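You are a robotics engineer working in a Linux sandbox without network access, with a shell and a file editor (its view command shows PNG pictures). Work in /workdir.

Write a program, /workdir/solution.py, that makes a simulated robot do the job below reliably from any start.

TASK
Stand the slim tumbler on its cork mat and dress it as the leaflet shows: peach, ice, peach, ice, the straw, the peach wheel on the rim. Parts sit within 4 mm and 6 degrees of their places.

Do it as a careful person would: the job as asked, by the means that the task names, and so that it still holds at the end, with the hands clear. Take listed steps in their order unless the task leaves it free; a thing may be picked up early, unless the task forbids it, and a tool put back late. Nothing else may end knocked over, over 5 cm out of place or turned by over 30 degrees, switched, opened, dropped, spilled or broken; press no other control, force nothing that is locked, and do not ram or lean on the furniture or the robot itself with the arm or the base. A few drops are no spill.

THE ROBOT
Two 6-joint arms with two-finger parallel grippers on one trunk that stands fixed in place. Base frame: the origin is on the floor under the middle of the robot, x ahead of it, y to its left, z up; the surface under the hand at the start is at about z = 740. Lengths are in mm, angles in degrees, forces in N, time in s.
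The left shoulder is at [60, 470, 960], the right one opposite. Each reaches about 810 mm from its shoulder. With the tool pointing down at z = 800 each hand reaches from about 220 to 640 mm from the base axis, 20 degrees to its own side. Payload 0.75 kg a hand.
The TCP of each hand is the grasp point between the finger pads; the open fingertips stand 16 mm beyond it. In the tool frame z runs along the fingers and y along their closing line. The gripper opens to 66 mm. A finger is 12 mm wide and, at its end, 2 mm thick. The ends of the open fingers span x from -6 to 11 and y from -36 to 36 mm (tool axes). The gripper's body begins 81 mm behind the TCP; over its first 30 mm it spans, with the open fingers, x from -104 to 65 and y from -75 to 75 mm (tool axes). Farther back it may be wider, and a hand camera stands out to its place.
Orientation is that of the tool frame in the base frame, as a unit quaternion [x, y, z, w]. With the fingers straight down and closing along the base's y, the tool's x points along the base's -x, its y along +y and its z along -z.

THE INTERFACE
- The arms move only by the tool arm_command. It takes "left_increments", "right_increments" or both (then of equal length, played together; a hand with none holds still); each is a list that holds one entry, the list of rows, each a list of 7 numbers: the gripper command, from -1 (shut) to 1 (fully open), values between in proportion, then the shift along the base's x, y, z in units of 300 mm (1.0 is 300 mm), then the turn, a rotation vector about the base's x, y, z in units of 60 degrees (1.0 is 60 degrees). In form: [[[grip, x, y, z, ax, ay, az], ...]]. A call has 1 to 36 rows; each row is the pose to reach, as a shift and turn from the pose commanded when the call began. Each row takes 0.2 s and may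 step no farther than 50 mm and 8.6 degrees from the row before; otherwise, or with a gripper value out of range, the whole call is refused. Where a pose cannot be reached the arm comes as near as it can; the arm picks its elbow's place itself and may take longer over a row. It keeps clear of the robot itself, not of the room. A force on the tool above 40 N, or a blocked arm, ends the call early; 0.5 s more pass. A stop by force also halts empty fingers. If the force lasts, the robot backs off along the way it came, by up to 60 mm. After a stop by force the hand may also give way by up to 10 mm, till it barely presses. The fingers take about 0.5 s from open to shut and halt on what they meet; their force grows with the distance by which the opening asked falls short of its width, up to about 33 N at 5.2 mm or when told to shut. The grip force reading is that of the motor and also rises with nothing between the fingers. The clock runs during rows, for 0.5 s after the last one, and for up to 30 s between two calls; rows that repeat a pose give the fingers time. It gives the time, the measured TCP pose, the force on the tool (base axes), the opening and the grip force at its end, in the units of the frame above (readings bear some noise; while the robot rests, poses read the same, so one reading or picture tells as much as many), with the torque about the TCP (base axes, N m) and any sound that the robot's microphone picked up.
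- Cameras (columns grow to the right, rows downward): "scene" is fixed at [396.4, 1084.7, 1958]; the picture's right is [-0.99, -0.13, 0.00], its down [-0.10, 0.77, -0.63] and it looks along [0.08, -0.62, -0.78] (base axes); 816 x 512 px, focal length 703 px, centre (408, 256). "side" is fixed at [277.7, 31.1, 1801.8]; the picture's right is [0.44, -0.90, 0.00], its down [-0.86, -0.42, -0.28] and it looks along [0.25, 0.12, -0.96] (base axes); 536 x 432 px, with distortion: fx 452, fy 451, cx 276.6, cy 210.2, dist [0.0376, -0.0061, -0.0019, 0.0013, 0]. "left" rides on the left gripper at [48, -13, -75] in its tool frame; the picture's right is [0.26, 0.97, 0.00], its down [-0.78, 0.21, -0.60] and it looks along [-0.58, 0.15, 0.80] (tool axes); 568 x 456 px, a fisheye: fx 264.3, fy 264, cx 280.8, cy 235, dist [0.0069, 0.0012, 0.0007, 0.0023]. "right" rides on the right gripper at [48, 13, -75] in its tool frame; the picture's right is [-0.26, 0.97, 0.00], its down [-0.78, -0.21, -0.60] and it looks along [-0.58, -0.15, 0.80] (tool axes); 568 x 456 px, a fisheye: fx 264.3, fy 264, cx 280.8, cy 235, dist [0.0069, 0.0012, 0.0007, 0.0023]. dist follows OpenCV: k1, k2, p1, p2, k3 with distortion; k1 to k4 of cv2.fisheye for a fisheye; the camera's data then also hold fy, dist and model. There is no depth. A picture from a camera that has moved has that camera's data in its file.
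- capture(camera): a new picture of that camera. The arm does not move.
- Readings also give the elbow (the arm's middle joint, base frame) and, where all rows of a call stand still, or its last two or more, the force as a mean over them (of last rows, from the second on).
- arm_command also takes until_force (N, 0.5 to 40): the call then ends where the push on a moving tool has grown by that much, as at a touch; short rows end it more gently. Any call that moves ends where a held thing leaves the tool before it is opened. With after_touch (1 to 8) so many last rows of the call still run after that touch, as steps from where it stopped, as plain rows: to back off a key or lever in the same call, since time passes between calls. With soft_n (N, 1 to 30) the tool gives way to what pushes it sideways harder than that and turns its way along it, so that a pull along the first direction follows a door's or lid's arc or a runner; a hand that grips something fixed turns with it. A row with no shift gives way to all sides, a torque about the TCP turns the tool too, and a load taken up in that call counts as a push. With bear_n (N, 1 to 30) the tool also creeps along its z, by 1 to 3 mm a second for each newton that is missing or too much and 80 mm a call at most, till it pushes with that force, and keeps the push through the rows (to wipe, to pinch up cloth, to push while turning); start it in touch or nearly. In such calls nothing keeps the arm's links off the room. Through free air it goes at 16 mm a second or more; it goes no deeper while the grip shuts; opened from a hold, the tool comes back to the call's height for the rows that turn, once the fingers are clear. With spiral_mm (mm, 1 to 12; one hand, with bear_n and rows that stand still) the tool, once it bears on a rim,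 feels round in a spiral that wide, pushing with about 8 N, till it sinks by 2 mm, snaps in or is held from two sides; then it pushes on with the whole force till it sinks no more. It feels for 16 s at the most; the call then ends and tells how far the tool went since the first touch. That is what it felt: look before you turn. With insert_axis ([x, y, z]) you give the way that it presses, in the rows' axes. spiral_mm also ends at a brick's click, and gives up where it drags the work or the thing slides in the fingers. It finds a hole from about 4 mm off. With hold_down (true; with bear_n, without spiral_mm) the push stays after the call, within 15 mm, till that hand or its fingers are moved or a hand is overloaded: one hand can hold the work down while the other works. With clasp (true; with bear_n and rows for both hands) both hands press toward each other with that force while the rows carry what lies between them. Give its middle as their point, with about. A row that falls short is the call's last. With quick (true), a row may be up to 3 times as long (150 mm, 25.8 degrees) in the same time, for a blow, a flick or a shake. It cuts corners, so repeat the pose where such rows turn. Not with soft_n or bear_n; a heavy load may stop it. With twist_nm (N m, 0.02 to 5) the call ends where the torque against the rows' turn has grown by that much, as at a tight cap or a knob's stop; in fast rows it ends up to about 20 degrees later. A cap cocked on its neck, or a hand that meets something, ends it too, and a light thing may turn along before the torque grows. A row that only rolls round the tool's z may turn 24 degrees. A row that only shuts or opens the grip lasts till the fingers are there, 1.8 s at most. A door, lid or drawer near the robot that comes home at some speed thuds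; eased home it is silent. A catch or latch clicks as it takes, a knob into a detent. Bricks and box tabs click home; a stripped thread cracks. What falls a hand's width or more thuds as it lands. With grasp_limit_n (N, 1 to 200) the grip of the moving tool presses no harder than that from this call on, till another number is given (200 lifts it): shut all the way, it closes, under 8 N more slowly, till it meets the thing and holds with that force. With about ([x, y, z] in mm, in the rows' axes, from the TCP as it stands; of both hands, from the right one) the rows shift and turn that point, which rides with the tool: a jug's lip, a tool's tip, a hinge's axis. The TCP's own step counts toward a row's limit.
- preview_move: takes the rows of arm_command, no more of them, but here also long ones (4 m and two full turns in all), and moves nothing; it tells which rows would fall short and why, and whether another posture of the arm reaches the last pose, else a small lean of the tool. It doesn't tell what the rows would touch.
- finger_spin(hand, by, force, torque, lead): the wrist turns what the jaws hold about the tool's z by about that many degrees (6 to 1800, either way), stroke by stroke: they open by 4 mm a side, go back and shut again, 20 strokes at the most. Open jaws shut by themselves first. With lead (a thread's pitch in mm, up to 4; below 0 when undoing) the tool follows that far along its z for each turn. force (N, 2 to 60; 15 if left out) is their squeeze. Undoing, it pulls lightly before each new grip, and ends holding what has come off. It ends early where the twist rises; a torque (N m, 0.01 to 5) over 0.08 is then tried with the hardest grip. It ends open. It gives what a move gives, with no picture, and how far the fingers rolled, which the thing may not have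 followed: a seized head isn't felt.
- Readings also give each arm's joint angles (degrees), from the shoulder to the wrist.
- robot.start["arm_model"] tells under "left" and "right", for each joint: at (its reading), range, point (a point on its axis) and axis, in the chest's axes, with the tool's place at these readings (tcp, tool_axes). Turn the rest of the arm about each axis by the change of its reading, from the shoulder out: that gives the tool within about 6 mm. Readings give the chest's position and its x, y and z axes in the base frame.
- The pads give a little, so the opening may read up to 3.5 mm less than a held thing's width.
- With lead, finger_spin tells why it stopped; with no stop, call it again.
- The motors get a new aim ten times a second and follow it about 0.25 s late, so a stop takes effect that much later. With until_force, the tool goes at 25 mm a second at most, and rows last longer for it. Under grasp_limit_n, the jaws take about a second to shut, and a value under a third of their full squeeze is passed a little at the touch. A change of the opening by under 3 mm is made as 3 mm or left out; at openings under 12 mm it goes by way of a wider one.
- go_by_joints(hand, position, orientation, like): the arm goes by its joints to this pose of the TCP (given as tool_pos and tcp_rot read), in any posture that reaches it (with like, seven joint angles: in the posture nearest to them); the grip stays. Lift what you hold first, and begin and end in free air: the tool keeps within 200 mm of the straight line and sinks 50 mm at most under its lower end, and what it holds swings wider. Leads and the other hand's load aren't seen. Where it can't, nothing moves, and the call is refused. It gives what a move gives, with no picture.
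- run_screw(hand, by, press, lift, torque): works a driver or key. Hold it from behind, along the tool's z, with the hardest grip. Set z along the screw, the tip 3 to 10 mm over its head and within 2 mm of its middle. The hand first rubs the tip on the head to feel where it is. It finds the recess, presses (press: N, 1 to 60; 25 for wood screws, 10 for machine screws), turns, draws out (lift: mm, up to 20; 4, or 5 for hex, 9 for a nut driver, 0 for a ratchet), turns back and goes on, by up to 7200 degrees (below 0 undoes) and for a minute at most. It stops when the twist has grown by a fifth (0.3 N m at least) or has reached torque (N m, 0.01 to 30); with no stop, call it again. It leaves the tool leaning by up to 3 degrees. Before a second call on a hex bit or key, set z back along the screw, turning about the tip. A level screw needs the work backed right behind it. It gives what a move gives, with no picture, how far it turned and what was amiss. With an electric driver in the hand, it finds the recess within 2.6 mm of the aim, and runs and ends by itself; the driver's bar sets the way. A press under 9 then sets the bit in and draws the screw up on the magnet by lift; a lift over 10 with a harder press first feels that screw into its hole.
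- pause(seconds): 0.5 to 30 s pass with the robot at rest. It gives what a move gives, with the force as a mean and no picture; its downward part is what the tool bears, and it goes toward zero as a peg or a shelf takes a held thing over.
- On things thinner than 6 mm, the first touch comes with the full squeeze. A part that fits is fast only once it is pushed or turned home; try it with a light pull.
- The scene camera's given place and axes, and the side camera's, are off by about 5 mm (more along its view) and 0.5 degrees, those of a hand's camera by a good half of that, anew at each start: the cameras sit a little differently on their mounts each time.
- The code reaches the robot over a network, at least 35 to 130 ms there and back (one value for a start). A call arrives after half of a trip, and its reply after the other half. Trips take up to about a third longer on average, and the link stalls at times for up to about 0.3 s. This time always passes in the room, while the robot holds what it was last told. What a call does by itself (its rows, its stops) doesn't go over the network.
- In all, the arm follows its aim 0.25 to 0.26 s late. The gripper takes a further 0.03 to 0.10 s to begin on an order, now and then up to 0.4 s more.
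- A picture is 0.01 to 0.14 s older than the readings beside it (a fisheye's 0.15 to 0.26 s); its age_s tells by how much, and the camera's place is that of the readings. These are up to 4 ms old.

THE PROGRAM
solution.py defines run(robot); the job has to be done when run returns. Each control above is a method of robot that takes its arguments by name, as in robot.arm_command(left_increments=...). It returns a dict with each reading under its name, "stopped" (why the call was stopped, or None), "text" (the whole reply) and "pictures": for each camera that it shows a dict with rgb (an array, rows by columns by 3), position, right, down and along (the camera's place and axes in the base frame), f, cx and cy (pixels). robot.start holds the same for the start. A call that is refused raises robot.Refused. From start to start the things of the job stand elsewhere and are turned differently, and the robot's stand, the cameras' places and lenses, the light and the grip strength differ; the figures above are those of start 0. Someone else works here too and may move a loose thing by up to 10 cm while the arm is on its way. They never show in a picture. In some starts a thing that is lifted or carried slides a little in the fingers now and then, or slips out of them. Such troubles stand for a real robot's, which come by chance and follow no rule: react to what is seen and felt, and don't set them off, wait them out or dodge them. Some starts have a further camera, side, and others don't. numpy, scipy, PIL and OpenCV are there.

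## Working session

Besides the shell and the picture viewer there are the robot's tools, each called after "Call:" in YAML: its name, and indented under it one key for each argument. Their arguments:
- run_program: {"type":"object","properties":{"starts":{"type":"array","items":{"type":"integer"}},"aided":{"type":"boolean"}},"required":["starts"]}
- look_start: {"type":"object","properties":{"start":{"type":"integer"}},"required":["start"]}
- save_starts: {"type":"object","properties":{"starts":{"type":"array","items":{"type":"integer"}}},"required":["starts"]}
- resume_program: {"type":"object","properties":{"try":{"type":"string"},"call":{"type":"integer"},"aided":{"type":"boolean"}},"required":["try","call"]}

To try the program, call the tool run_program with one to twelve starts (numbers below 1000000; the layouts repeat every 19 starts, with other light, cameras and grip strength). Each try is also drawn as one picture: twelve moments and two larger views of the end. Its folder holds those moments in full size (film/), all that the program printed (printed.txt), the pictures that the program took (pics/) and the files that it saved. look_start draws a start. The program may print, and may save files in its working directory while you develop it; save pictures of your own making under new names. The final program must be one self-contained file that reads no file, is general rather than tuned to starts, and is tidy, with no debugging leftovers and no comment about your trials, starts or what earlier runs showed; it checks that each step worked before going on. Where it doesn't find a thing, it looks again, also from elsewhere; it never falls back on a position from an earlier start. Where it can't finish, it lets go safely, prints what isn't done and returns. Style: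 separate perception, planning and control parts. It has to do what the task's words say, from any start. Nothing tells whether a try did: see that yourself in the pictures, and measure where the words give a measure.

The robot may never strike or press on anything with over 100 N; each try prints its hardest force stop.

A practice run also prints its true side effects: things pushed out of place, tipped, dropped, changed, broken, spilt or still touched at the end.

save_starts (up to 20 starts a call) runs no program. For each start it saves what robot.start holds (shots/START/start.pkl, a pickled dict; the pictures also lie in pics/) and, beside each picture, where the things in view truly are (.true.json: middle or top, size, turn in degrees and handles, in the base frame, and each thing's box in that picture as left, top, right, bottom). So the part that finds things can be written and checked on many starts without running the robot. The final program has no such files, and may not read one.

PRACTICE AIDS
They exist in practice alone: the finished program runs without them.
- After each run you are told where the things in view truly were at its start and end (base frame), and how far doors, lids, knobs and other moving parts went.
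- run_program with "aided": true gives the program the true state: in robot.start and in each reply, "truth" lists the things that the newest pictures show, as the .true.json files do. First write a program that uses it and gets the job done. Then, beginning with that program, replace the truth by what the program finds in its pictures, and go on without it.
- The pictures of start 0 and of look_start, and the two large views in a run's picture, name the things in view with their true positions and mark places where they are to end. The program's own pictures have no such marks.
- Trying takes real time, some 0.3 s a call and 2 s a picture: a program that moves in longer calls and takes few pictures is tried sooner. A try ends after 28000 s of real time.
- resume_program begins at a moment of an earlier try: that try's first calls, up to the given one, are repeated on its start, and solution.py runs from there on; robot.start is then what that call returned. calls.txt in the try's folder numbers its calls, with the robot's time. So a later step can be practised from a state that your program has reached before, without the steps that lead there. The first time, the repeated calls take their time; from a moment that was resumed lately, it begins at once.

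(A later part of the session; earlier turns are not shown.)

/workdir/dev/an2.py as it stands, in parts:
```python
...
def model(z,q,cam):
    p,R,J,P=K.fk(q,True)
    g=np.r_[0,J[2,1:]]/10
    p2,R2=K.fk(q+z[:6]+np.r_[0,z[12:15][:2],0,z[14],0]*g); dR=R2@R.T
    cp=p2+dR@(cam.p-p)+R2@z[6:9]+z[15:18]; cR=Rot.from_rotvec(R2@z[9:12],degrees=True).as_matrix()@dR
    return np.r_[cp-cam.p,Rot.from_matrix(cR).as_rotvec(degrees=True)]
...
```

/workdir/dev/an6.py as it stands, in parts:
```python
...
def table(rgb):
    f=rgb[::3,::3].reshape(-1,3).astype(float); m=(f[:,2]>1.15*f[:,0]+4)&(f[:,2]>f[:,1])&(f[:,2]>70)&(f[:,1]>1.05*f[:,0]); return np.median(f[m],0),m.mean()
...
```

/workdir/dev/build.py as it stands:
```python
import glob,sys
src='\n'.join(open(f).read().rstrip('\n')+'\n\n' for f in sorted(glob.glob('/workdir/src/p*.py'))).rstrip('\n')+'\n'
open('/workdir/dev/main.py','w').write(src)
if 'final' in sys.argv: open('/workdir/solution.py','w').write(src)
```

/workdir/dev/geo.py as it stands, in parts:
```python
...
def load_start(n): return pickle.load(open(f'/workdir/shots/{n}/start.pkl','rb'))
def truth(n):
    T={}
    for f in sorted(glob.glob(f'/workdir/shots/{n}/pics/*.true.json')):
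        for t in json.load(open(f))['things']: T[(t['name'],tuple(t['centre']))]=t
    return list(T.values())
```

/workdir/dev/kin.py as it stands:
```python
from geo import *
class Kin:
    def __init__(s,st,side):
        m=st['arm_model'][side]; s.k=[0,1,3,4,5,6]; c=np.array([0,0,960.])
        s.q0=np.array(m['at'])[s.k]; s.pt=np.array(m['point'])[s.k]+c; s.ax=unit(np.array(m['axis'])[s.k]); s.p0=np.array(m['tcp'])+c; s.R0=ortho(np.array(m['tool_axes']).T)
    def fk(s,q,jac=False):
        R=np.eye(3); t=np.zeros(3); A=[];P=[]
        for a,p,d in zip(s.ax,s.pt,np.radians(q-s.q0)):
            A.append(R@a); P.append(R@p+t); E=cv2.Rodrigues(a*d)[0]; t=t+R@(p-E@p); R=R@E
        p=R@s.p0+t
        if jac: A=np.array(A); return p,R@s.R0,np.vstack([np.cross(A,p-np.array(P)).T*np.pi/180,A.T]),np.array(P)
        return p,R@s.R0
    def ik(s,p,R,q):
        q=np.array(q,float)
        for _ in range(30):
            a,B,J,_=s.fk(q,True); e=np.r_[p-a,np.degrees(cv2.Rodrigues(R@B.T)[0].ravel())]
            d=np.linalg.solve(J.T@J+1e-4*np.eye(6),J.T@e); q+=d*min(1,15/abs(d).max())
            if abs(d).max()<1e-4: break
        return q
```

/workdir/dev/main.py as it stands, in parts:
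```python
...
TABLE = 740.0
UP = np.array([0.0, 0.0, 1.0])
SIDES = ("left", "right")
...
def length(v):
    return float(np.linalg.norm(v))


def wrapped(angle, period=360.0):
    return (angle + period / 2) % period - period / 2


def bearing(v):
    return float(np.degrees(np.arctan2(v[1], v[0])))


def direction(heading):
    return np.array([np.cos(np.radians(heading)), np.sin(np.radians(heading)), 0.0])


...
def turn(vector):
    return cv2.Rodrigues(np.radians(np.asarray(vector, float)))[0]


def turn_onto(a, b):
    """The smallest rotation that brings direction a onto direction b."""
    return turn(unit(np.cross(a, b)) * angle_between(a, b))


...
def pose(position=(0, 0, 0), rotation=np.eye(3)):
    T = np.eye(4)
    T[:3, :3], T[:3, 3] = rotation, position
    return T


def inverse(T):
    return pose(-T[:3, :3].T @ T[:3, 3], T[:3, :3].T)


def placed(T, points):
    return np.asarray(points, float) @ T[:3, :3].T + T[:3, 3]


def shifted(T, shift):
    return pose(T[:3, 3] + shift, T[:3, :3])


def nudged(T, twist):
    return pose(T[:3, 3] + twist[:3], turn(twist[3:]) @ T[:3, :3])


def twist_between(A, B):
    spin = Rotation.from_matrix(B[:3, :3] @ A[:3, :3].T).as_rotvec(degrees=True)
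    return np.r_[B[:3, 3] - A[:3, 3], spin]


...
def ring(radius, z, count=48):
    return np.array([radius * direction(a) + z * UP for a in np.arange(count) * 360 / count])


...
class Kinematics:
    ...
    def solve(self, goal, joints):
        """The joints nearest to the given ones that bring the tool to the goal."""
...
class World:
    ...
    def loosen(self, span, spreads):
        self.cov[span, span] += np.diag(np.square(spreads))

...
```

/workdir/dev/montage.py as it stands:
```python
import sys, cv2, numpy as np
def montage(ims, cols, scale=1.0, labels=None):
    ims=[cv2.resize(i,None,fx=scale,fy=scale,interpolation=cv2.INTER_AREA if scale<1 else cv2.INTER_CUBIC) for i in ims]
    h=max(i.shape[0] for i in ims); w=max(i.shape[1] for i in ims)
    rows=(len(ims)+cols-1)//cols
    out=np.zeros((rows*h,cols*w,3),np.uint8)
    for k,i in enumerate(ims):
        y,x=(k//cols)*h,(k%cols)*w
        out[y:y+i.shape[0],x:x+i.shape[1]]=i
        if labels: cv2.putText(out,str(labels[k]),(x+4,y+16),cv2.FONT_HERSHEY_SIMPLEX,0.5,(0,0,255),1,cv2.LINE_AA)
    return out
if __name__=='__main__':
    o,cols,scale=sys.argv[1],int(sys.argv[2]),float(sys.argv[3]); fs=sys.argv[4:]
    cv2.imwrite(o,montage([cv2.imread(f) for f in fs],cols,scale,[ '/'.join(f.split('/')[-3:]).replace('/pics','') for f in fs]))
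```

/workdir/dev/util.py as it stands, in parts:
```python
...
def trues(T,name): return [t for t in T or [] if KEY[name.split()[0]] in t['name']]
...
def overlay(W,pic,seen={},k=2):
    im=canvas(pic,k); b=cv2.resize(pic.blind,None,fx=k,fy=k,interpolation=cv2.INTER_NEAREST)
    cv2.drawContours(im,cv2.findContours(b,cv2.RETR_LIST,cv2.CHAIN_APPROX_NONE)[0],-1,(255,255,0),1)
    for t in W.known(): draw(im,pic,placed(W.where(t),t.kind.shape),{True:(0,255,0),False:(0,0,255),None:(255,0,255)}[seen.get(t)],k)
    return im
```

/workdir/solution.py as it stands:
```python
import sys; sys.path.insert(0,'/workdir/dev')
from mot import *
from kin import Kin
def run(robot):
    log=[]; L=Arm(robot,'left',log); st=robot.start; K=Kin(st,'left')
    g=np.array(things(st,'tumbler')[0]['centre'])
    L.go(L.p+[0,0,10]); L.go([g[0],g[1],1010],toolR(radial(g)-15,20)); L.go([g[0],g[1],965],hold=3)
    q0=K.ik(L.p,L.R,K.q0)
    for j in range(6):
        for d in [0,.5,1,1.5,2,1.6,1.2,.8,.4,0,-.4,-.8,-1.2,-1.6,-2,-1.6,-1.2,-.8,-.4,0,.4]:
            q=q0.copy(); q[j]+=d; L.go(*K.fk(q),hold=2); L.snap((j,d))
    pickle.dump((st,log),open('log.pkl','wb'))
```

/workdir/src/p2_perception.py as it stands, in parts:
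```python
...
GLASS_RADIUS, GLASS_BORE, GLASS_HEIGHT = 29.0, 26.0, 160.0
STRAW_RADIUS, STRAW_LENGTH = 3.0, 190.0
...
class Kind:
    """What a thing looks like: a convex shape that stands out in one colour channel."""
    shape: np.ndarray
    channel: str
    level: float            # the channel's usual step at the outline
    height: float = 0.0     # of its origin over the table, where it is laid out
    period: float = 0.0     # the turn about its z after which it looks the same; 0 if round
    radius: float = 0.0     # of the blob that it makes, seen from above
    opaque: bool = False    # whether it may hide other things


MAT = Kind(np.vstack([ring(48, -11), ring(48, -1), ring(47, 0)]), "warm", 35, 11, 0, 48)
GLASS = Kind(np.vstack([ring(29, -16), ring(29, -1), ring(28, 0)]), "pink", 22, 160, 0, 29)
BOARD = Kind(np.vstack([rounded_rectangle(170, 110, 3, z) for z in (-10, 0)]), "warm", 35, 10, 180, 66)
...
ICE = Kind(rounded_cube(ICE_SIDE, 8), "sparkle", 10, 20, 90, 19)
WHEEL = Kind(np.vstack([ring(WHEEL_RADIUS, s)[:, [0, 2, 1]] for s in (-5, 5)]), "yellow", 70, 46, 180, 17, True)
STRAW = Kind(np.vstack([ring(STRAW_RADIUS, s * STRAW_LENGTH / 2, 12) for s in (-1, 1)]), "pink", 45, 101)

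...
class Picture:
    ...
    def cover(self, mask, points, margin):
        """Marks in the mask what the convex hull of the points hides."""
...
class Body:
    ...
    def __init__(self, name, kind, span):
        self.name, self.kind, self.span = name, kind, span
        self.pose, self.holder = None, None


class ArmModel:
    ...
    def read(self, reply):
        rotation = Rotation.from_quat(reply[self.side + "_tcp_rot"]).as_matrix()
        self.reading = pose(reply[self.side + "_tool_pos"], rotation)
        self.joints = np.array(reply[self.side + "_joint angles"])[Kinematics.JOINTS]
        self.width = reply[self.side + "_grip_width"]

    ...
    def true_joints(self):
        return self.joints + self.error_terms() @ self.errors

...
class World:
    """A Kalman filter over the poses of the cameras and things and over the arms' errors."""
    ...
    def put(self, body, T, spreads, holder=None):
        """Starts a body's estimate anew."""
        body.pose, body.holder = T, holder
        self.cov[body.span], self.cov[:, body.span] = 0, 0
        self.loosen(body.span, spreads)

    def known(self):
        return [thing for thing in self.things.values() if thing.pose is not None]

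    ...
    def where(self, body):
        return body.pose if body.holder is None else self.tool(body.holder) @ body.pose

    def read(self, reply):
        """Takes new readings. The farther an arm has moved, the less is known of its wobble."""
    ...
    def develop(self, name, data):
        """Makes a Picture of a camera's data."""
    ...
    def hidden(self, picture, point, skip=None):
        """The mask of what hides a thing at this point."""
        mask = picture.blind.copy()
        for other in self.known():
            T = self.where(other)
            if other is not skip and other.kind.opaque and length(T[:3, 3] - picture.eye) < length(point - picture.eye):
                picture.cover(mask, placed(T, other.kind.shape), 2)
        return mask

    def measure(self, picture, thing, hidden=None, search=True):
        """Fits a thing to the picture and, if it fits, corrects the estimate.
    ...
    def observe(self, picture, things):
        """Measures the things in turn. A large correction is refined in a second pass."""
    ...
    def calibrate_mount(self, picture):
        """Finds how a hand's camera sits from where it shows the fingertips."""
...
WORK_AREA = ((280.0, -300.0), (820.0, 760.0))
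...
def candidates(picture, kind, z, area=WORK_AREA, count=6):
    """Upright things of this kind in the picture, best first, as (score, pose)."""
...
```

View /workdir/tmp/a.png

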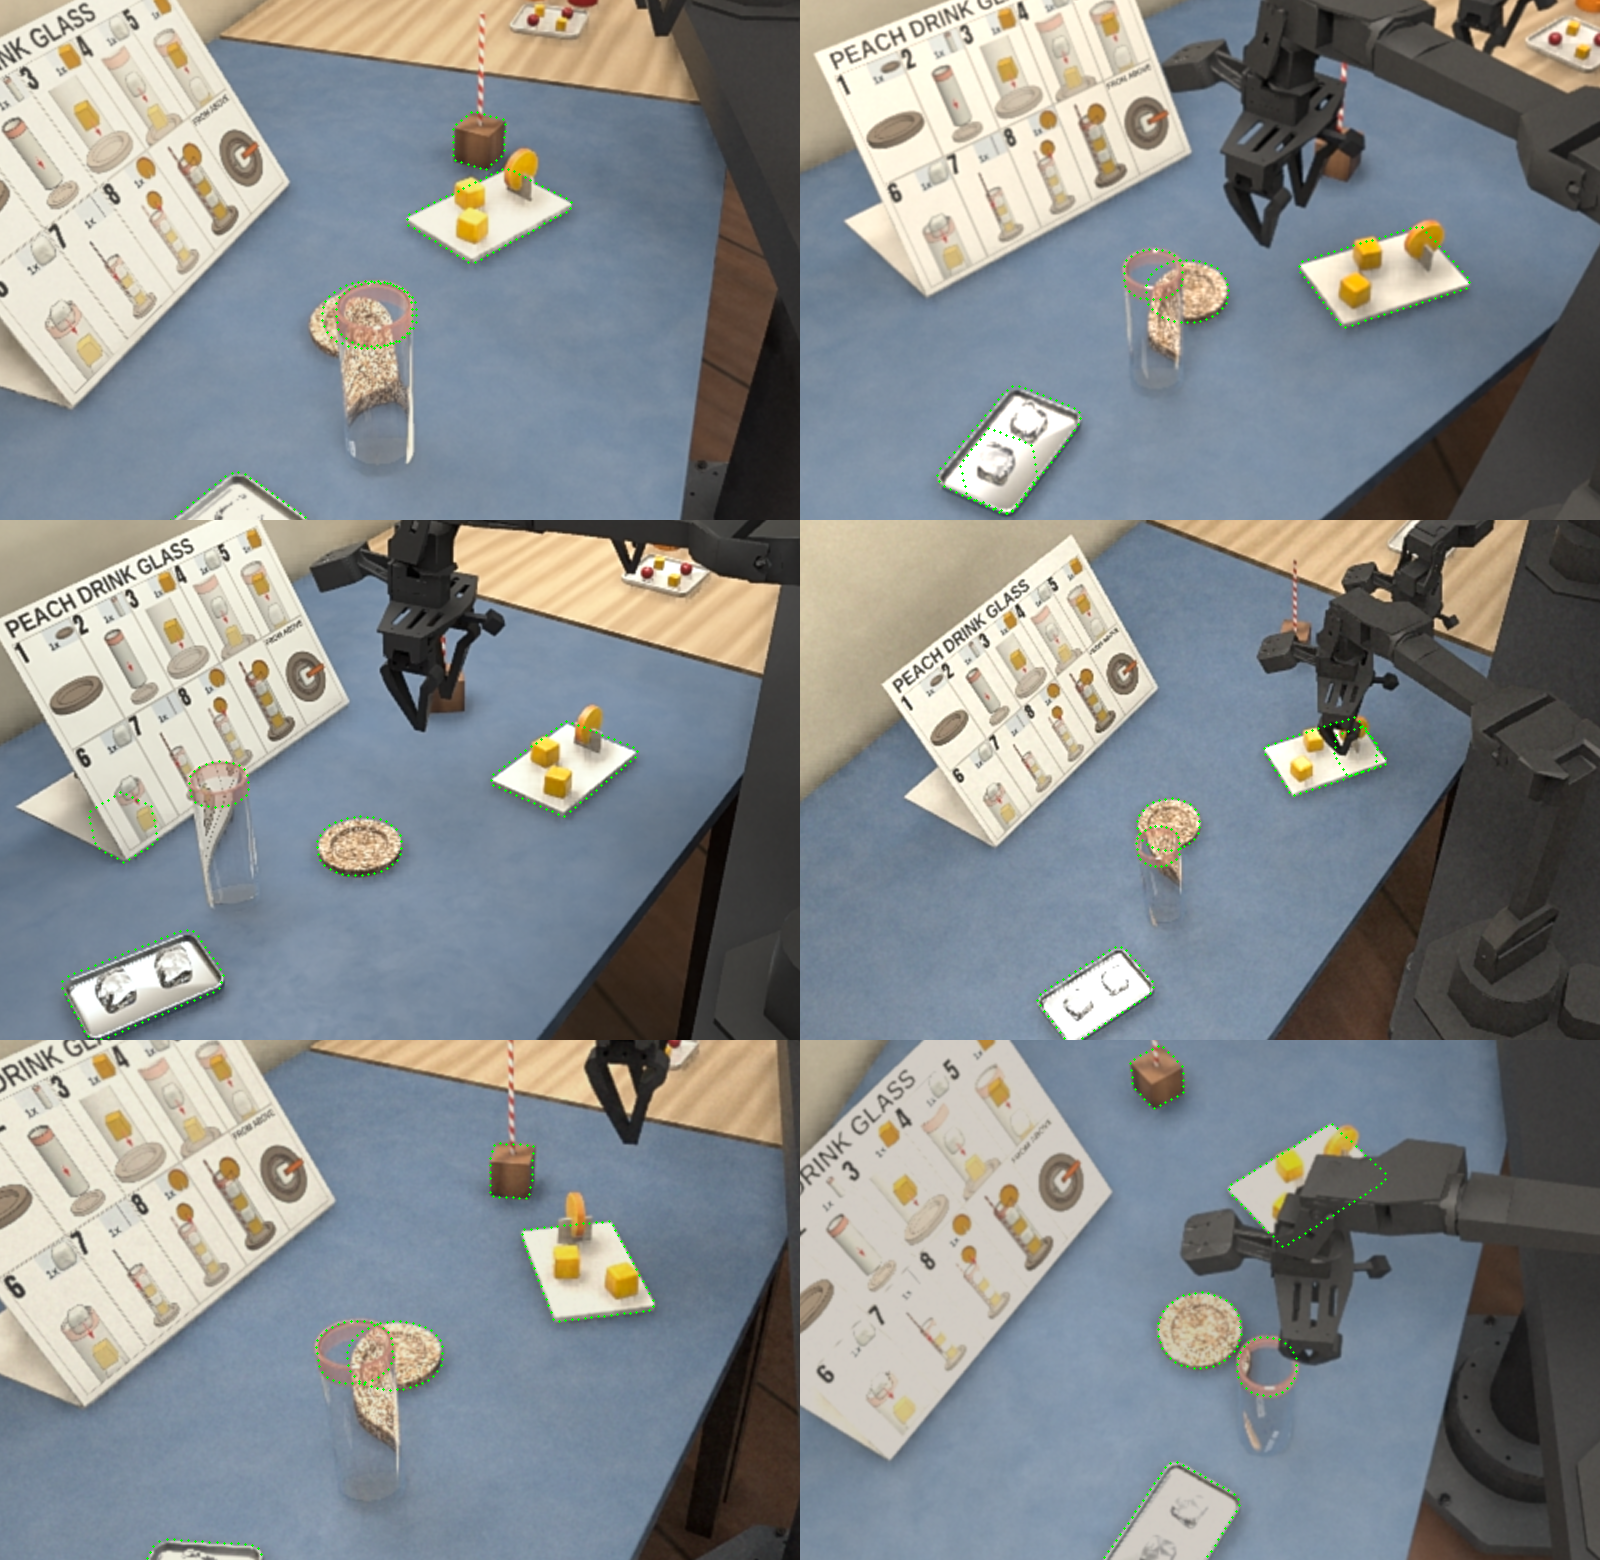

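```bash
cd /workdir/src && python - <<'EOF'
s=open('p2_perception.py').read()
s=s.replace('''    opaque: bool = False    # whether it may hide other things
''','''    tall: bool = False      # whether it may hide other things
    bulk: np.ndarray = None     # points all over it, where the shape alone won't do

    def __post_init__(self):
        self.bulk = self.shape if self.bulk is None else self.bulk
''')
s=s.replace('''ring(28, 0)]), "pink", 22, 160, 0, 29)''','''ring(28, 0)]), "pink", 22, 160, 0, 29, True,
             np.vstack([ring(GLASS_RADIUS, z, 24) for z in np.linspace(-GLASS_HEIGHT, 0, 9)]))''')
s=s.replace('''"pink", 45, 101)''','''"pink", 45, 101, 0, 3,
             True, np.vstack([ring(STRAW_RADIUS, z * STRAW_LENGTH, 4) for z in np.linspace(-0.5, 0.5, 20)]))''')
s=s.replace('other.kind.opaque','other.kind.tall').replace("picture.cover(mask, placed(T, other.kind.shape), 2)","picture.cover(mask, placed(T, other.kind.bulk), 2)")
s=s.replace('''        self.pose, self.holder = None, None
''','''        self.pose, self.holder, self.fit = None, None, None
''')
open('p2_perception.py','w').write(s)
EOF
cat > p4_planning.py <<'EOF'
# ======================================================================================
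# Planning
# ======================================================================================

PAD = np.array([3.0, 0.0, 12.0])    # where the fingers touch what they hold, in the tool frame
FULL_WIDTH = 66.0


class Trouble(Exception):
    """A step did not work out."""


def hand_at(point, heading, lean):
    """The pose with the pads at the point, the fingers closing level and leaning along the heading."""
    ahead, c, s = direction(heading), np.cos(np.radians(lean)), np.sin(np.radians(lean))
    x, z = -c * ahead - s * UP, s * ahead - c * UP
    R = np.array([x, np.cross(z, x), z]).T
    return pose(point - R @ PAD, R)


def hand_boxes(width):
    """Boxes round the gripper in the tool frame, as pairs of corners."""
    boxes = [((-108, -25, -150), (-30, 25, -80)), ((-42, -75, -140), (42, 75, -80)),
             ((35, -28, -110), (66, 28, -62)), ((-38, -38, -240), (38, 38, -140))]
    for z0, z1, x0, x1, thick in [(8, 16, -6, 11, 5), (0, 8, -8, 12, 9), (-15, 0, -13, 14, 15),
                                  (-35, -15, -20, 20, 24), (-80, -35, -30, 33, 40)]:
        boxes += [((x0, width / 2, z0), (x1, width / 2 + thick, z1)),
                  ((x0, -width / 2 - thick, z0), (x1, -width / 2, z1))]
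    return np.array(boxes, float)


def box_points(boxes, spacing):
    return np.vstack([np.stack(np.meshgrid(*(np.linspace(a, b, 2 + int((b - a) / spacing)) for a, b in zip(*box))),
                               -1).reshape(-1, 3) for box in boxes])


def distance_to_boxes(points, boxes):
    outside = np.maximum(boxes[:, 0] - points[:, None], points[:, None] - boxes[:, 1])
    return float(np.sqrt((np.maximum(outside, 0) ** 2).sum(-1).min()))


class Planner:
    """Picks poses and routes for one arm."""
    LONGEST_REACH = 594.0   # from shoulder to wrist

    def __init__(self, world, side):
        self.world, self.side = world, side
        self.model = world.arms[side]
        self.kinematics = self.model.kinematics

    def outward(self, point):
        return bearing(point - self.kinematics.shoulder)

    def wrist(self, T):
        """The wrist's place as seen from the shoulder."""
        return placed(T, [0, 0, -200]) - self.kinematics.shoulder

    def within_reach(self, T):
        """The pose, drawn in toward the shoulder as far as is needed."""
        wrist = self.wrist(T)
        excess = length(wrist[:2]) - np.sqrt((self.LONGEST_REACH - 3) ** 2 - wrist[2] ** 2)
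        return shifted(T, -max(excess, 0) * direction(bearing(wrist)))

    def present(self):
        return self.kinematics.solve(self.world.tool(self.side), self.model.true_joints())

    def posture(self, T):
        """The joints for a pose, with the elbow up and the wrist bent the usual way."""
        joints = self.kinematics.solve(T, [-bearing(self.wrist(T)), 30, 70, 0, 60, 0])
        if joints[4] < 0:
            joints[3:] = joints[3] + 180, -joints[4], joints[5] + 180
        return wrapped(joints)

    def strain(self, T):
        """How awkward a pose is for the arm; infinite if it is out of reach."""
        reach = length(self.wrist(T))
        if reach > self.LONGEST_REACH:
            return np.inf
        joints, limits = self.posture(T), self.kinematics.limits
        miss = length(twist_between(self.kinematics.forward(joints)[0], T))
        if miss > 0.5 or joints[4] < 12 or (joints < limits[:, 0] + 8).any() or (joints > limits[:, 1] - 8).any():
            return np.inf
        return max(reach - 555, 0) / 4 + max(30 - joints[4], 0) / 2

    def clearance(self, T, width, ignore=()):
        """The least gap that the hand and its load leave to the things and the table."""
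        boxes, to_tool = hand_boxes(width), inverse(T)
        gaps = [placed(T, box_points(boxes, 1e3))[:, 2].min() - TABLE]
        loads = [placed(T @ thing.pose, thing.kind.bulk) for thing in self.world.known() if thing.holder == self.side]
        for thing in self.world.known():
            if thing not in ignore and thing.holder != self.side:
                at, bulk = self.world.where(thing), thing.kind.bulk
                gaps.append(distance_to_boxes(placed(to_tool @ at, bulk), boxes))
                bounds = np.array([[bulk.min(0), bulk.max(0)]])
                gaps += [distance_to_boxes(placed(inverse(at), load), bounds) for load in loads]
        return min(gaps)

    def choose(self, options, width, ignore=(), rise=60.0):
        """The best of (cost, pose, ...) options that the hand can come down to from above."""
        best, best_cost = None, np.inf
        for option in sorted(options, key=lambda option: option[0]):
            cost, T = option[:2]
            if cost >= best_cost:
                break
            cost += max(self.strain(T), self.strain(shifted(T, rise * UP)))
            if cost < best_cost:
                gap = min(self.clearance(shifted(T, dz * UP), width, ignore) for dz in (0, rise / 2, rise))
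                cost += np.inf if gap < 2 else 2 * max(12 - gap, 0)
                if cost < best_cost:
                    best, best_cost = option, cost
        if best is None:
            raise Trouble("no pose is in reach and clear")
        return best[1:] if len(best) > 2 else best[1]

    def line(self, joints, goal, step=26.0):
        """Joint steps that take the tool straight to the goal."""
        start = self.kinematics.forward(joints)[0]
        way = twist_between(start, goal)
        count = int(np.ceil(max(length(way[:3]) / step, length(way[3:]) / min(5.5, step / 2), 1)))
        path = []
        for k in range(1, count + 1):
            joints = self.kinematics.solve(nudged(start, way * k / count), joints)
            path.append(joints)
        return path

    def sweep(self, joints, goal, step=26.0):
        """Even joint steps to the goal."""
        way = self.posture(goal) - joints
        speeds = np.array([self.kinematics.forward(joints + f * way)[1] @ way for f in np.linspace(0, 1, 7)])
        count = int(np.ceil(max(np.linalg.norm(speeds[:, :3], axis=1).max() / step,
                                np.linalg.norm(speeds[:, 3:], axis=1).max() / 5.5, abs(way).max() / 9, 1)))
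        return [joints + way * k / count for k in range(1, count + 1)]

    def route(self, goal, width, level=False, step=26.0, gap=14.0, ignore=()):
        """Up, across and down to the goal, as low as is clear. With level, a load stays upright."""
        joints, here = self.present(), self.world.tool(self.side)
        ends = min(self.clearance(here, width, ignore), self.clearance(goal, width, ignore))
        for height in max(here[2, 3], goal[2, 3]) + np.arange(0, 260, 15):
            first, second = (self.within_reach(shifted(T, (height - T[2, 3]) * UP)) for T in (here, goal))
            up = self.line(joints, first, step) if height > here[2, 3] + 1 else []
            across = (self.line if level else self.sweep)(up[-1] if up else joints, second, step)
            wanted = gap if height > max(here[2, 3], goal[2, 3]) else min(gap, max(ends - 1, 8))
            if all(self.clearance(self.kinematics.forward(q)[0], width, ignore) >= wanted for q in across):
                return up + across + (self.line(across[-1], goal, step) if height > goal[2, 3] + 1 else [])
        raise Trouble("no clear route")

EOF
cat > p5_control.py <<'EOF'
# ======================================================================================
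# Control
# ======================================================================================

class Arm:
    """Drives one arm. Its joints stick, so each command leads the way that a joint is going."""
    PLAY = np.array([0.11, 0.80, 0.14, 0.15, 0.22, 0.12])   # the lead that a joint needs to move
    MOST_ROWS = 34

    def __init__(self, robot, world, side):
        self.robot, self.world, self.side = robot, world, side
        self.plan, self.model = Planner(world, side), world.arms[side]
        self.opening = self.model.width
        self.forget_command()

    @property
    def tool(self):
        return self.world.tool(self.side)

    @property
    def width(self):
        return self.model.width

    def forget_command(self):
        self.command, self.lead = self.model.joints.copy(), np.zeros(6)

    def play(self, joints):
        T, _, points = self.model.kinematics.forward(joints)
        reach = length((placed(T, [0, 0, -100]) - points[1])[:2])
        return self.PLAY * [1, reach / 525, 1, 1, 1, 1]

    def send(self, commands, **options):
        """Plays joint commands as rows. Returns why the call was stopped, or None."""
        forward = self.model.kinematics.forward
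        start = forward(self.command)[0]
        rows = [[float(self.opening / 33 - 1), *map(float, twist_between(start, forward(q)[0]) / ([300] * 3 + [60] * 3))]
                for q in commands]
        reply = self.robot.arm_command(**{self.side + "_increments": [rows]}, **options)
        self.world.read(reply)
        self.command = commands[-1]
        if reply["stopped"]:
            self.forget_command()
        return reply["stopped"]

    def follow(self, path, rest=2, **options):
        """Moves along a path of true joint angles, then rests for some rows."""
        joints, command, commands = self.plan.present(), self.command, []
        for following in path:
            step, play = following - joints, self.play(following)
            lead = np.clip(self.lead + step * play / 0.025, -play, play)
            command = command + step + lead - self.lead
            commands.append(command)
            joints, self.lead = following, lead
        commands += [command] * rest
        for first in range(0, len(commands), self.MOST_ROWS):
            stopped = self.send(commands[first:first + self.MOST_ROWS], **options)
            if stopped:
                raise Trouble(f"the {self.side} arm was stopped: {stopped}")

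    def slide(self, goal, step=26.0, **options):
        self.follow(self.plan.line(self.plan.present(), goal, step), **options)

    def rise(self, height, step=26.0):
        self.slide(self.plan.within_reach(shifted(self.tool, height * UP)), step)

    def travel(self, goal, **options):
        self.follow(self.plan.route(goal, self.width, **options))

    def settle(self, goal, across=0.7, down=1.0, angle=0.6, tries=4):
        """Corrects the pose till it is at the goal. Returns whether it is."""
        for attempt in range(tries + 1):
            error = twist_between(self.tool, goal)
            if length(error[:2]) < across and abs(error[2]) < down and length(error[3:]) < angle:
                return True
            if attempt < tries:
                self.slide(goal, 10.0, rest=1)
        return False

    def open(self, width=FULL_WIDTH):
        self.opening = min(width, FULL_WIDTH)
        self.send([self.command] * 2)

    def shut(self, force):
        """Shuts the fingers with this force at most. Returns the width at which they halt."""
        self.opening = 0.0
        self.send([self.command] * 3, grasp_limit_n=force)
        for _ in range(6):
            before = self.width
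            self.send([self.command] * 2)
            if abs(self.width - before) < 0.3:
                break
        return self.width

EOF
cat > p3_eyes.py <<'EOF'
class Eyes:
    """Takes pictures and keeps the world up to date with them."""
    SURE = 0.42     # the least score of a find

    def __init__(self, robot, world):
        self.robot, self.world = robot, world
        self.picture = None

    def capture(self, camera):
        data = self.robot.capture(camera=camera)["pictures"][camera]
        self.picture = self.world.develop(camera, data)
        return self.picture

    def look(self, camera, picture=None):
        """Measures all known things in a new picture. Returns which of them it shows."""
        picture = picture or self.capture(camera)
        things = [thing for thing in self.world.known() if thing.kind is not ICE]
        return self.world.observe(picture, things)

    def spot(self, picture, thing, z=None, area=WORK_AREA):
        """Searches a picture for a thing and, if it is there, takes it into the world."""
        world, kind = self.world, thing.kind
        taken = [world.where(other)[:3, 3] for other in world.known()
                 if other is not thing and other.kind.channel == kind.channel]
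        for score, T in candidates(picture, kind, TABLE + kind.height if z is None else z, area):
            if score > self.SURE and all(length(T[:2, 3] - place[:2]) > 20 for place in taken):
                world.put(thing, T, [25, 25, 0.3, 0.2, 0.2, 8 if kind.period else 0])
                if world.measure(picture, thing, search=False):
                    return True
                thing.pose = None
        return False

EOF
cat > p6_job.py <<'EOF'
class Job:
    def __init__(self, robot):
        self.robot = robot
        self.world = World(robot.start)
        self.eyes = Eyes(robot, self.world)
        self.left, self.right = (Arm(robot, self.world, side) for side in SIDES)
        self.things = self.world.things

    def survey(self):
        world, eyes = self.world, self.eyes
        for camera, data in self.robot.start["pictures"].items():
            picture = world.develop(camera, data)
            if camera in SIDES:
                print("mount", world.calibrate_mount(picture))
            else:
                eyes.look(camera, picture)
                for name in ("glass", "mat", "board", "pan", "stand"):
                    if self.things[name].pose is None:
                        eyes.spot(picture, self.things[name])


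def run(robot):
    job = Job(robot)
    job.survey()
EOF
cd /workdir; python dev/build.py; df -h /workdir | tail -1; ls runs/004_start1 runs/004_start1/pics | head -20; head -5 runs/004_start1/calls.txt
cat > dev/t3.py <<'EOF'
from util import *
class R: pass
ims=[]
for n in range(19):
    r=R(); r.start=st=load_start(n); T=truth(n); j=Job(r); t0=time.time(); j.survey(); W=j.world
    print(n,f'{time.time()-t0:.1f}s',{t.name:(W.where(t)[:2,3]-trues(T,t.name)[0]['centre'][:2]).round().tolist() if trues(T,t.name) else '?' for t in W.known()}, twist_between(W.told_mounts['left'],W.cameras['left'].pose), st['left_tool_pos'],st['right_tool_pos'])
    if n in(0,5):
        for s in SIDES: ims.append(overlay(W,W.develop(s,st['pictures'][s]),k=1.4))
cv2.imwrite('../tmp/a.png',montage(ims,2,1))
EOF
cd dev; python t3.py | grep -v "mount True"
```

```text
/dev/vda        252G  1.7G   80G   3% /
runs/004_start1:
calls.txt
film
film.png
fit.pkl
log.pkl
pics
printed.txt
solution.py

runs/004_start1/pics:
000_left.json
000_left.png
000_right.json
000_right.png
000_scene.json
000_scene.png
000_side.json
000_side.png
005_left.json
1 2.9 s arm_command
2 3.8 s arm_command
3 5.8 s arm_command
4 5.8 s capture
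5 5.9 s capture
0 2.5s {'mat': [-3.0, -6.0], 'glass': [-5.0, -4.0], 'board': [-4.0, -6.0], 'pan': '?', 'stand': '?'} [ 1.02  0.36  0.34 -0.25  0.04  0.19] [247.1, 775.1, 1002.2] [286.0, -38.6, 1076.0]
1 3.0s {'mat': [8.0, 7.0], 'glass': [6.0, 8.0], 'board': [9.0, 5.0], 'pan': [5.0, 7.0], 'stand': [10.0, 6.0]} [-0.4   0.88  0.36 -0.13 -0.01  0.08] [357.3, 297.8, 978.7] [288.6, -3.6, 1063.0]
2 3.9s {'mat': [11.0, 4.0], 'glass': [10.0, 4.0], 'board': [12.0, 5.0], 'pan': [12.0, 2.0], 'stand': '?'} [ 0.44  2.03 -0.21  0.11  0.08 -0.13] [431.8, 364.5, 980.4] [277.6, -77.1, 1062.8]
3 3.1s {'mat': [2.0, -12.0], 'glass': [1.0, -9.0], 'board': [2.0, -11.0], 'pan': '?', 'stand': [3.0, -12.0]} [-3.11  1.29 -0.72 -0.22  0.25  0.18] [350.6, 226.6, 1046.5] [284.2, -50.9, 1064.2]
4 2.6s {'mat': [5.0, -9.0], 'glass': [4.0, -7.0], 'board': [5.0, -9.0], 'pan': [5.0, -7.0], 'stand': [5.0, -9.0]} [ 2.19 -2.48 -5.94 -0.07 -0.11  0.13] [361.0, 310.9, 1071.7] [350.5, -34.7, 993.3]
5 2.4s {'mat': [14.0, 15.0], 'glass': [11.0, 11.0], 'board': [13.0, 12.0], 'pan': [15.0, 16.0], 'stand': [14.0, 11.0]} [ 2.64 -1.22 -5.82 -0.1   0.11  0.08] [451.6, 342.9, 1015.0] [348.4, -51.2, 970.2]
6 2.4s {'mat': [6.0, -12.0], 'glass': [5.0, -9.0], 'board': [6.0, -12.0], 'pan': [7.0, -11.0], 'stand': [5.0, -12.0]} [-2.78  1.93  7.22 -0.14  0.17  0.03] [396.6, 336.2, 1010.9] [286.5, -32.0, 1070.2]
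7 3.0s {'mat': [3.0, -6.0], 'glass': [3.0, -4.0], 'board': [3.0, -7.0], 'pan': [2.0, -6.0], 'stand': [3.0, -7.0]} [-1.27  1.69  5.32  0.18 -0.1  -0.06] [362.2, 265.2, 1039.2] [287.8, -5.0, 947.5]
8 2.9s {'mat': [4.0, -2.0], 'glass': [1.0, -0.0], 'board': [3.0, -2.0], 'pan': '?', 'stand': [3.0, -2.0]} [ 1.09  1.72 -7.01 -0.16 -0.26  0.26] [349.2, 229.7, 1072.5] [345.1, -73.1, 1007.8]
9 3.2s {'mat': [6.0, 9.0], 'glass': [2.0, 10.0], 'board': [4.0, 7.0], 'pan': [1.0, 5.0], 'stand': [5.0, 7.0]} [ 1.17 -3.43 -3.62 -0.02 -0.11  0.07] [363.9, 378.4, 1043.1] [288.1, -5.0, 1000.4]
10 2.9s {'mat': [9.0, 6.0], 'glass': [4.0, 6.0], 'board': [7.0, 4.0], 'pan': [3.0, 4.0], 'stand': [12.0, 3.0]} [ 0.15  0.71 -1.7  -0.15  0.18  0.01] [394.9, 342.5, 1030.6] [349.1, -46.5, 1011.4]
11 3.0s {'mat': [-4.0, -12.0], 'glass': [-4.0, -10.0], 'board': [-4.0, -14.0], 'pan': [-4.0, -11.0], 'stand': [-3.0, -14.0]} [ 1.04  0.34 -2.23 -0.04 -0.01  0.08] [356.3, 303.9, 1051.3] [283.4, -54.4, 1047.5]
12 2.6s {'mat': [12.0, -9.0], 'glass': [9.0, -7.0], 'board': [12.0, -7.0], 'pan': [11.0, -7.0], 'stand': [13.0, -9.0]} [ 2.33  0.75 -1.68  0.11  0.12 -0.17] [464.2, 368.5, 1017.7] [349.4, -46.9, 1015.9]
13 2.0s {'mat': [-2.0, 6.0], 'glass': [-3.0, 7.0], 'board': [-3.0, 7.0], 'pan': '?', 'stand': [-2.0, 7.0]} [-0.47 -0.32  0.11  0.1   0.02 -0.12] [333.8, 313.4, 1044.5] [285.2, -42.8, 1070.7]
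14 2.3s {'mat': [3.0, -3.0], 'glass': [2.0, -3.0], 'board': [2.0, -2.0], 'pan': '?', 'stand': [2.0, -3.0]} [ 3.26 -0.42 -2.32 -0.03  0.    0.03] [330.3, 255.4, 1025.7] [287.5, -11.6, 947.0]
mount False
15 2.4s {'mat': [-3.0, 2.0], 'glass': [-5.0, 3.0], 'board': [-4.0, 3.0], 'pan': '?', 'stand': [-4.0, 4.0]} [0. 0. 0. 0. 0. 0.] [244.2, 780.3, 966.4] [288.6, -15.4, 1060.1]
16 3.1s {'mat': [3.0, 4.0], 'glass': [0.0, 5.0], 'board': [-1.0, 3.0], 'pan': '?', 'stand': [3.0, -1.0]} [-1.01 -3.85 -2.02 -0.15 -0.01  0.16] [348.7, 297.8, 1055.9] [288.2, -4.2, 1047.7]
17 4.1s {'mat': [-1.0, 0.0], 'glass': [1.0, -2.0], 'board': [-1.0, 1.0], 'pan': [1.0, 2.0], 'stand': [-2.0, 1.0]} [ 0.78 -4.07 -0.27 -0.07  0.21  0.06] [409.5, 326.7, 1018.8] [287.2, -25.9, 1073.5]
18 3.0s {'mat': [-1.0, -1.0], 'glass': [-3.0, 0.0], 'board': [-3.0, -1.0], 'pan': [-1.0, 0.0], 'stand': [-1.0, -1.0]} [-1.89  1.11  2.43 -0.01  0.04  0.02] [374.8, 346.9, 1033.3] [286.8, -26.4, 1014.4]
```

View /workdir/tmp/a.png

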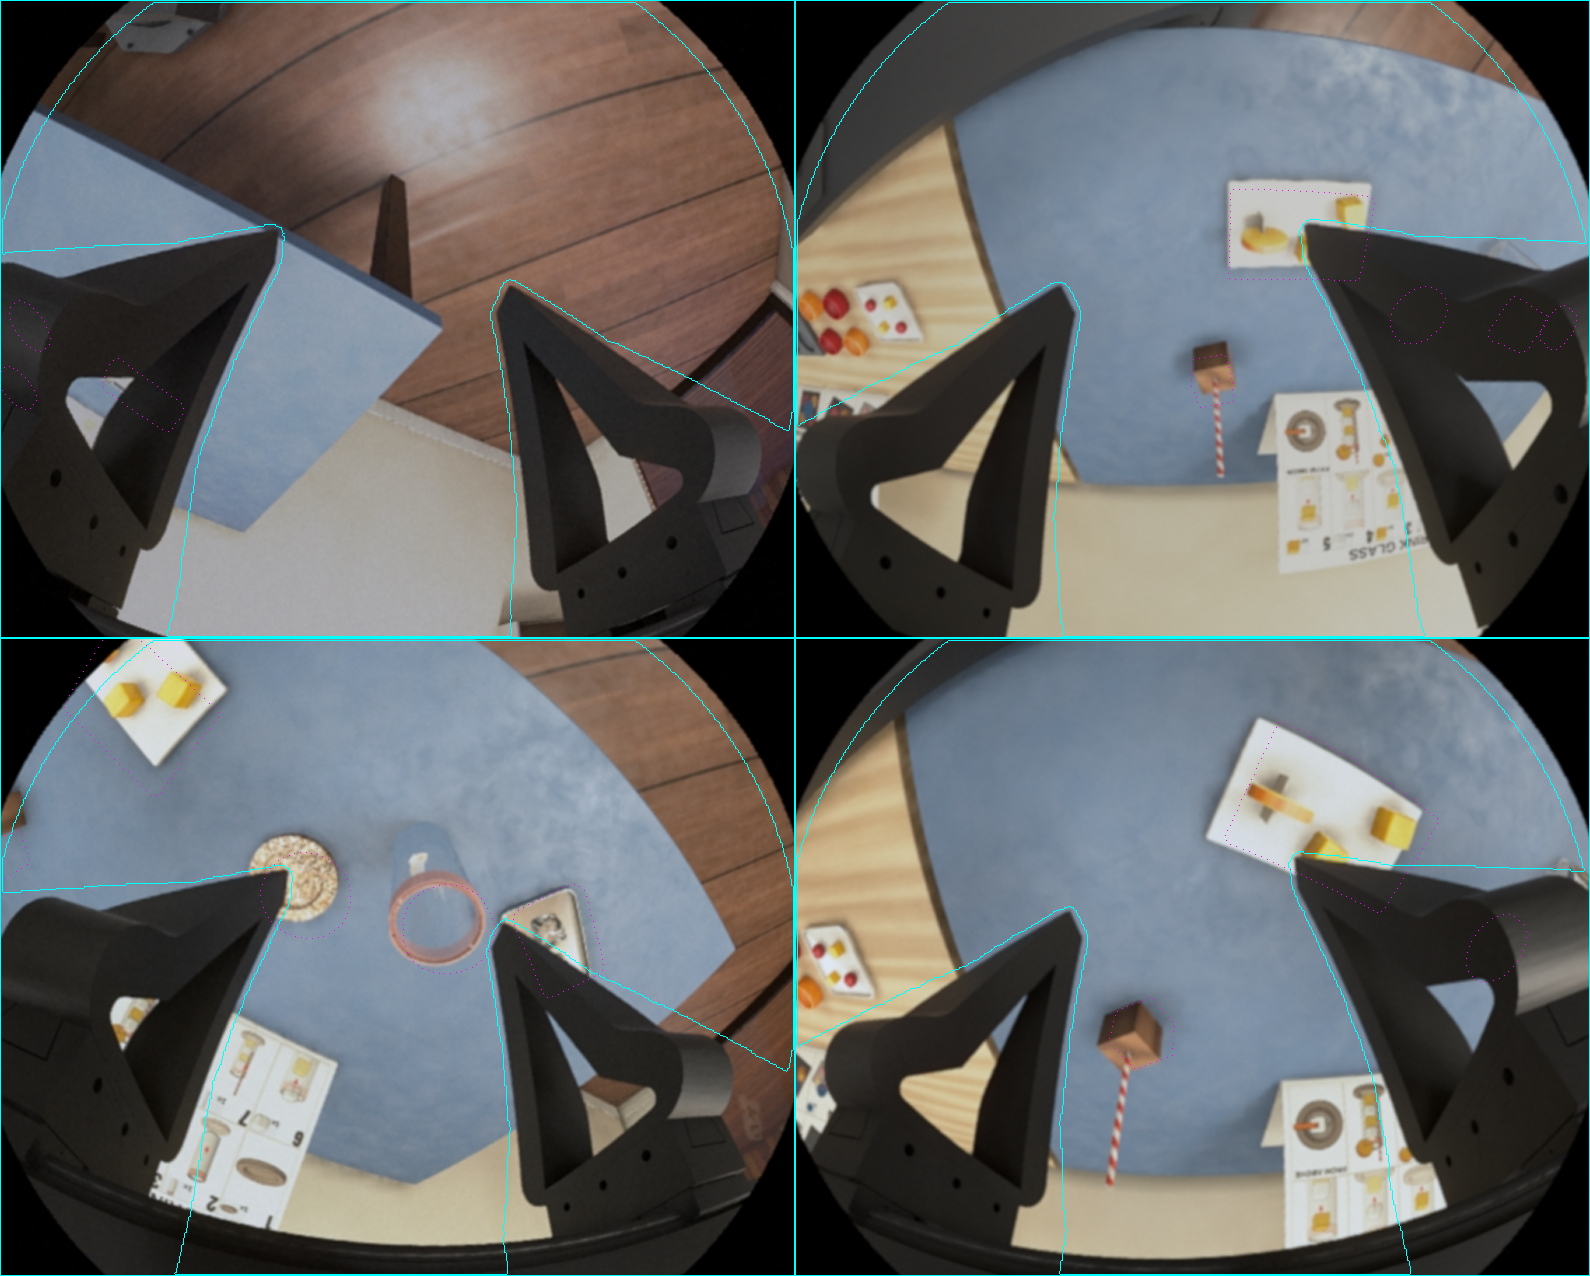

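```bash
cd /workdir/src && cat > p6_job.py <<'EOF'
# ======================================================================================
# The job
# ======================================================================================

class Job:
    SAFE_HEIGHT = 985.0

    def __init__(self, robot):
        self.robot = robot
        self.world = World(robot.start)
        self.eyes = Eyes(robot, self.world)
        self.left, self.right = (Arm(robot, self.world, side) for side in SIDES)
        self.things = self.world.things
        self.glass, self.mat = self.things["glass"], self.things["mat"]

    def place_of(self, thing):
        return self.world.where(thing)[:3, 3]

    def view_pose(self, arm, point, height, lean=15.0, swing=0.0):
        heading = arm.plan.outward(point) + swing
        ahead = (height + 70) * np.tan(np.radians(lean + 8)) - 65
        return arm.plan.within_reach(hand_at(point + height * UP - ahead * direction(heading), heading, lean))

    def survey(self):
        world, eyes = self.world, self.eyes
        for camera, data in self.robot.start["pictures"].items():
            if camera not in SIDES:
                picture = world.develop(camera, data)
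                eyes.look(camera, picture)
                for name in ("glass", "mat", "board", "pan", "stand"):
                    if self.things[name].pose is None:
                        eyes.spot(picture, self.things[name])
        self.left.travel(self.view_pose(self.left, np.array([540, 310, TABLE]), 290))
        picture = eyes.capture("left")
        print("mount", world.calibrate_mount(picture))
        eyes.look("left", picture)
        self.left.travel(self.view_pose(self.left, self.place_of(self.things["board"]), 170))
        picture = eyes.capture("left")
        eyes.look("left", picture)
        for name in ("wheel", "peach 1", "peach 2"):
            print(name, eyes.spot(picture, self.things[name], area=around(self.place_of(self.things["board"]), 100)))

    def confirm(self, arm, thing):
        seen = self.eyes.look(arm.side)[thing]
        if seen is False:
            last = self.place_of(thing)
            thing.pose = None
            if not self.eyes.spot(self.eyes.picture, thing, area=around(last, 130)):
                arm.rise(max(self.SAFE_HEIGHT - arm.tool[2, 3], 10))
                arm.travel(self.view_pose(arm, last * [1, 1, 0] + TABLE * UP, 290))
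                self.eyes.look(arm.side)
                self.eyes.spot(self.eyes.picture, thing, area=around(last, 130))
            raise Trouble(f"the {thing.name} has moved")
        return seen

    def take(self, arm, thing, choose, depth, force):
        where = self.world.where
        arm.open()
        arm.travel(arm.plan.within_reach(shifted(choose(), (depth + 70) * UP)))
        self.confirm(arm, thing)
        grasp = inverse(where(thing)) @ choose()
        for height in (depth + 35, depth + 12, 0):
            goal = shifted(where(thing) @ grasp, height * UP)
            arm.slide(goal, 14.0)
            if height < depth + 20:
                arm.settle(goal)
            self.confirm(arm, thing)
        arm.settle(where(thing) @ grasp, across=1.0, down=1.5, angle=1.0)
        held = inverse(arm.tool) @ where(thing)
        print("off", (held @ grasp)[:3, 3])
        print("width", arm.shut(force))
        held[1, 3] = 0
        self.world.put(thing, held, [0.8, 0.5, 0.8, 0.7, 1.0, 2.0], arm.side)
        self.eyes.look(arm.side)

    def check_load(self, arm, thing):
        self.world.loosen(thing.span, [0.5, 0.1, 0.8, 0.3, 1.0, 0.3])
        seen = self.eyes.look(arm.side)
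        if seen[thing] is False:
            self.world.loosen(thing.span, [5, 0.5, 8, 2, 8, 2])
            print("slid?", self.world.measure(self.eyes.picture, thing))
        return seen

    def let_go(self, arm, thing, width=FULL_WIDTH):
        T = self.world.where(thing)
        arm.open(width)
        self.world.put(thing, T, [2, 2, 2, 1, 1, 0])

    def stand_glass(self):
        arm, glass, mat = self.left, self.glass, self.mat

        def choose():
            point = self.place_of(glass) - 28 * UP
            options = [(abs(lean - 20) / 3 + abs(swing) / 10, hand_at(point, arm.plan.outward(point) + swing, lean))
                       for lean in (10, 15, 20, 25, 30, 35) for swing in (-30, -15, 0, 15, 30)]
            return arm.plan.choose(options, FULL_WIDTH, [glass])

        self.take(arm, glass, choose, 28, 25)
        arm.rise(26, 10.0)
        self.check_load(arm, glass)

        def over_mat(height):
            point = self.place_of(mat) + (GLASS_HEIGHT + height) * UP
            upright = turn_onto(self.world.where(glass)[:3, 2], UP) @ arm.tool[:3, :3]
            R = turn(wrapped(arm.plan.outward(point) - bearing(-upright[:, 0])) * UP) @ upright
            return pose(point - R @ glass.pose[:3, 3], R)

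        for attempt in range(3):
            try:
                arm.travel(over_mat(16), level=True, step=14.0, gap=10.0)
                for height in (8, 3):
                    self.check_load(arm, glass)
                    self.confirm(arm, mat)
                    arm.slide(over_mat(height), 8.0)
                    arm.settle(over_mat(height))
                self.confirm(arm, mat)
                break
            except Trouble as trouble:
                print(trouble)
        arm.settle(over_mat(3))
        for height in (-3, -6, -9):
            arm.slide(over_mat(height), 3.0)
            self.check_load(arm, glass)
            print("glass-mat", self.place_of(glass) - self.place_of(mat))
        self.let_go(arm, glass)
        self.eyes.look("left")
        arm.rise(60, 14.0)
        self.eyes.look("left")
        print("glass-mat", self.place_of(glass) - self.place_of(mat))

    def drop_peach(self, thing):
        arm, glass = self.left, self.glass

        def choose():
            T = self.world.where(thing)
            point = T[:3, 3] + 4 * UP
            options = [(abs(lean - 20) / 3, hand_at(point, bearing(T[:3, 0]) + quarter, lean))
                       for lean in (10, 15, 20, 25, 30, 35) for quarter in (0, 90, 180, 270)]
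            return arm.plan.choose(options, FULL_WIDTH, [thing])

        self.take(arm, thing, choose, 10, 5)
        arm.rise(40)
        self.check_load(arm, thing)
        heading = arm.plan.outward(self.place_of(glass))

        def over_glass(height):
            point = self.place_of(glass) + height * UP
            T = self.world.where(thing)
            upright = turn_onto(T[:3, 2], UP)
            yaw = bearing(-(upright @ arm.tool[:3, 0]))
            skew = wrapped(bearing(upright @ T[:3, 0]) - yaw, 90)
            R = turn(wrapped(heading - yaw - skew) * UP) @ upright @ arm.tool[:3, :3]
            return pose(point - R @ thing.pose[:3, 3], R)

        arm.travel(over_glass(50))
        for height in (24, 3):
            self.check_load(arm, thing)
            arm.slide(over_glass(height), 10.0)
            arm.settle(over_glass(height))
        self.check_load(arm, thing)
        arm.settle(over_glass(3))
        print("off", self.place_of(thing) - self.place_of(glass))
        arm.open(arm.width + 14)
        thing.pose, thing.holder = None, None
        arm.rise(30)
        arm.open()
        arm.travel(hand_at(self.place_of(glass) + 60 * UP + 52 * direction(heading), heading, 0))
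        self.eyes.look("left")


def around(point, reach):
    return point[:2] - reach, point[:2] + reach


def run(robot):
    job = Job(robot)
    job.survey()
    for attempt in range(3):
        try:
            job.stand_glass()
            break
        except Trouble as trouble:
            print(trouble)
    job.drop_peach(job.things["peach 1"])
    arm, pan = job.left, job.things["pan"]
    for height, lean, swing in [(150, 20, 0), (110, 20, 30), (110, 30, -30), (70, 35, 0), (70, 20, 0)]:
        arm.travel(job.view_pose(arm, job.place_of(pan), height, lean, swing))
        job.eyes.look("left")
EOF
cat > /workdir/dev/harness.py <<'EOF'
import sys, pickle, shutil, traceback, time, numpy as np, builtins
np.set_printoptions(precision=1,suppress=True,linewidth=190)
class Rec:
    def __init__(s,robot): s.r=robot; s.start=robot.start; s.Refused=robot.Refused; s.log=[]
    def __getattr__(s,name):
        def call(**kw):
            try: rep=getattr(s.r,name)(**kw)
            except s.Refused as e: s.log.append((name,kw,('refused',str(e)))); raise
            s.log.append((name,kw,rep))
            if rep.get('stopped'): print('  STOP',rep['stopped'])
            if 'ound' in rep.get('text','') and name!='capture':
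                for l in rep['text'].split('\n'):
                    if 'ound' in l: print('  ',l[:150])
            return rep
        return call
def run(robot,entry=None):
    shutil.copy('/workdir/dev/main.py','main_used.py')
    import main
    r=Rec(robot); pr=builtins.print; t0=time.process_time()
    def p(*a,**k): pr(f'[{len(r.log)}]',*a,**k)
    main.print=p
    try: (entry or main.run)(r)
    except Exception: traceback.print_exc(file=sys.stdout)
    finally:
        pr('calls',len(r.log),'pics',sum(l[0]=='capture' for l in r.log),'cpu',round(time.process_time()-t0))
        pickle.dump((r.start,r.log),open('log.pkl','wb'))
EOF
cat > /workdir/dev/stub.py <<'EOF'
import sys; sys.path.insert(0,'/workdir/dev')
from harness import run
EOF
cd /workdir; python dev/build.py; cp dev/stub.py solution.py
```

```text
(no output)
```

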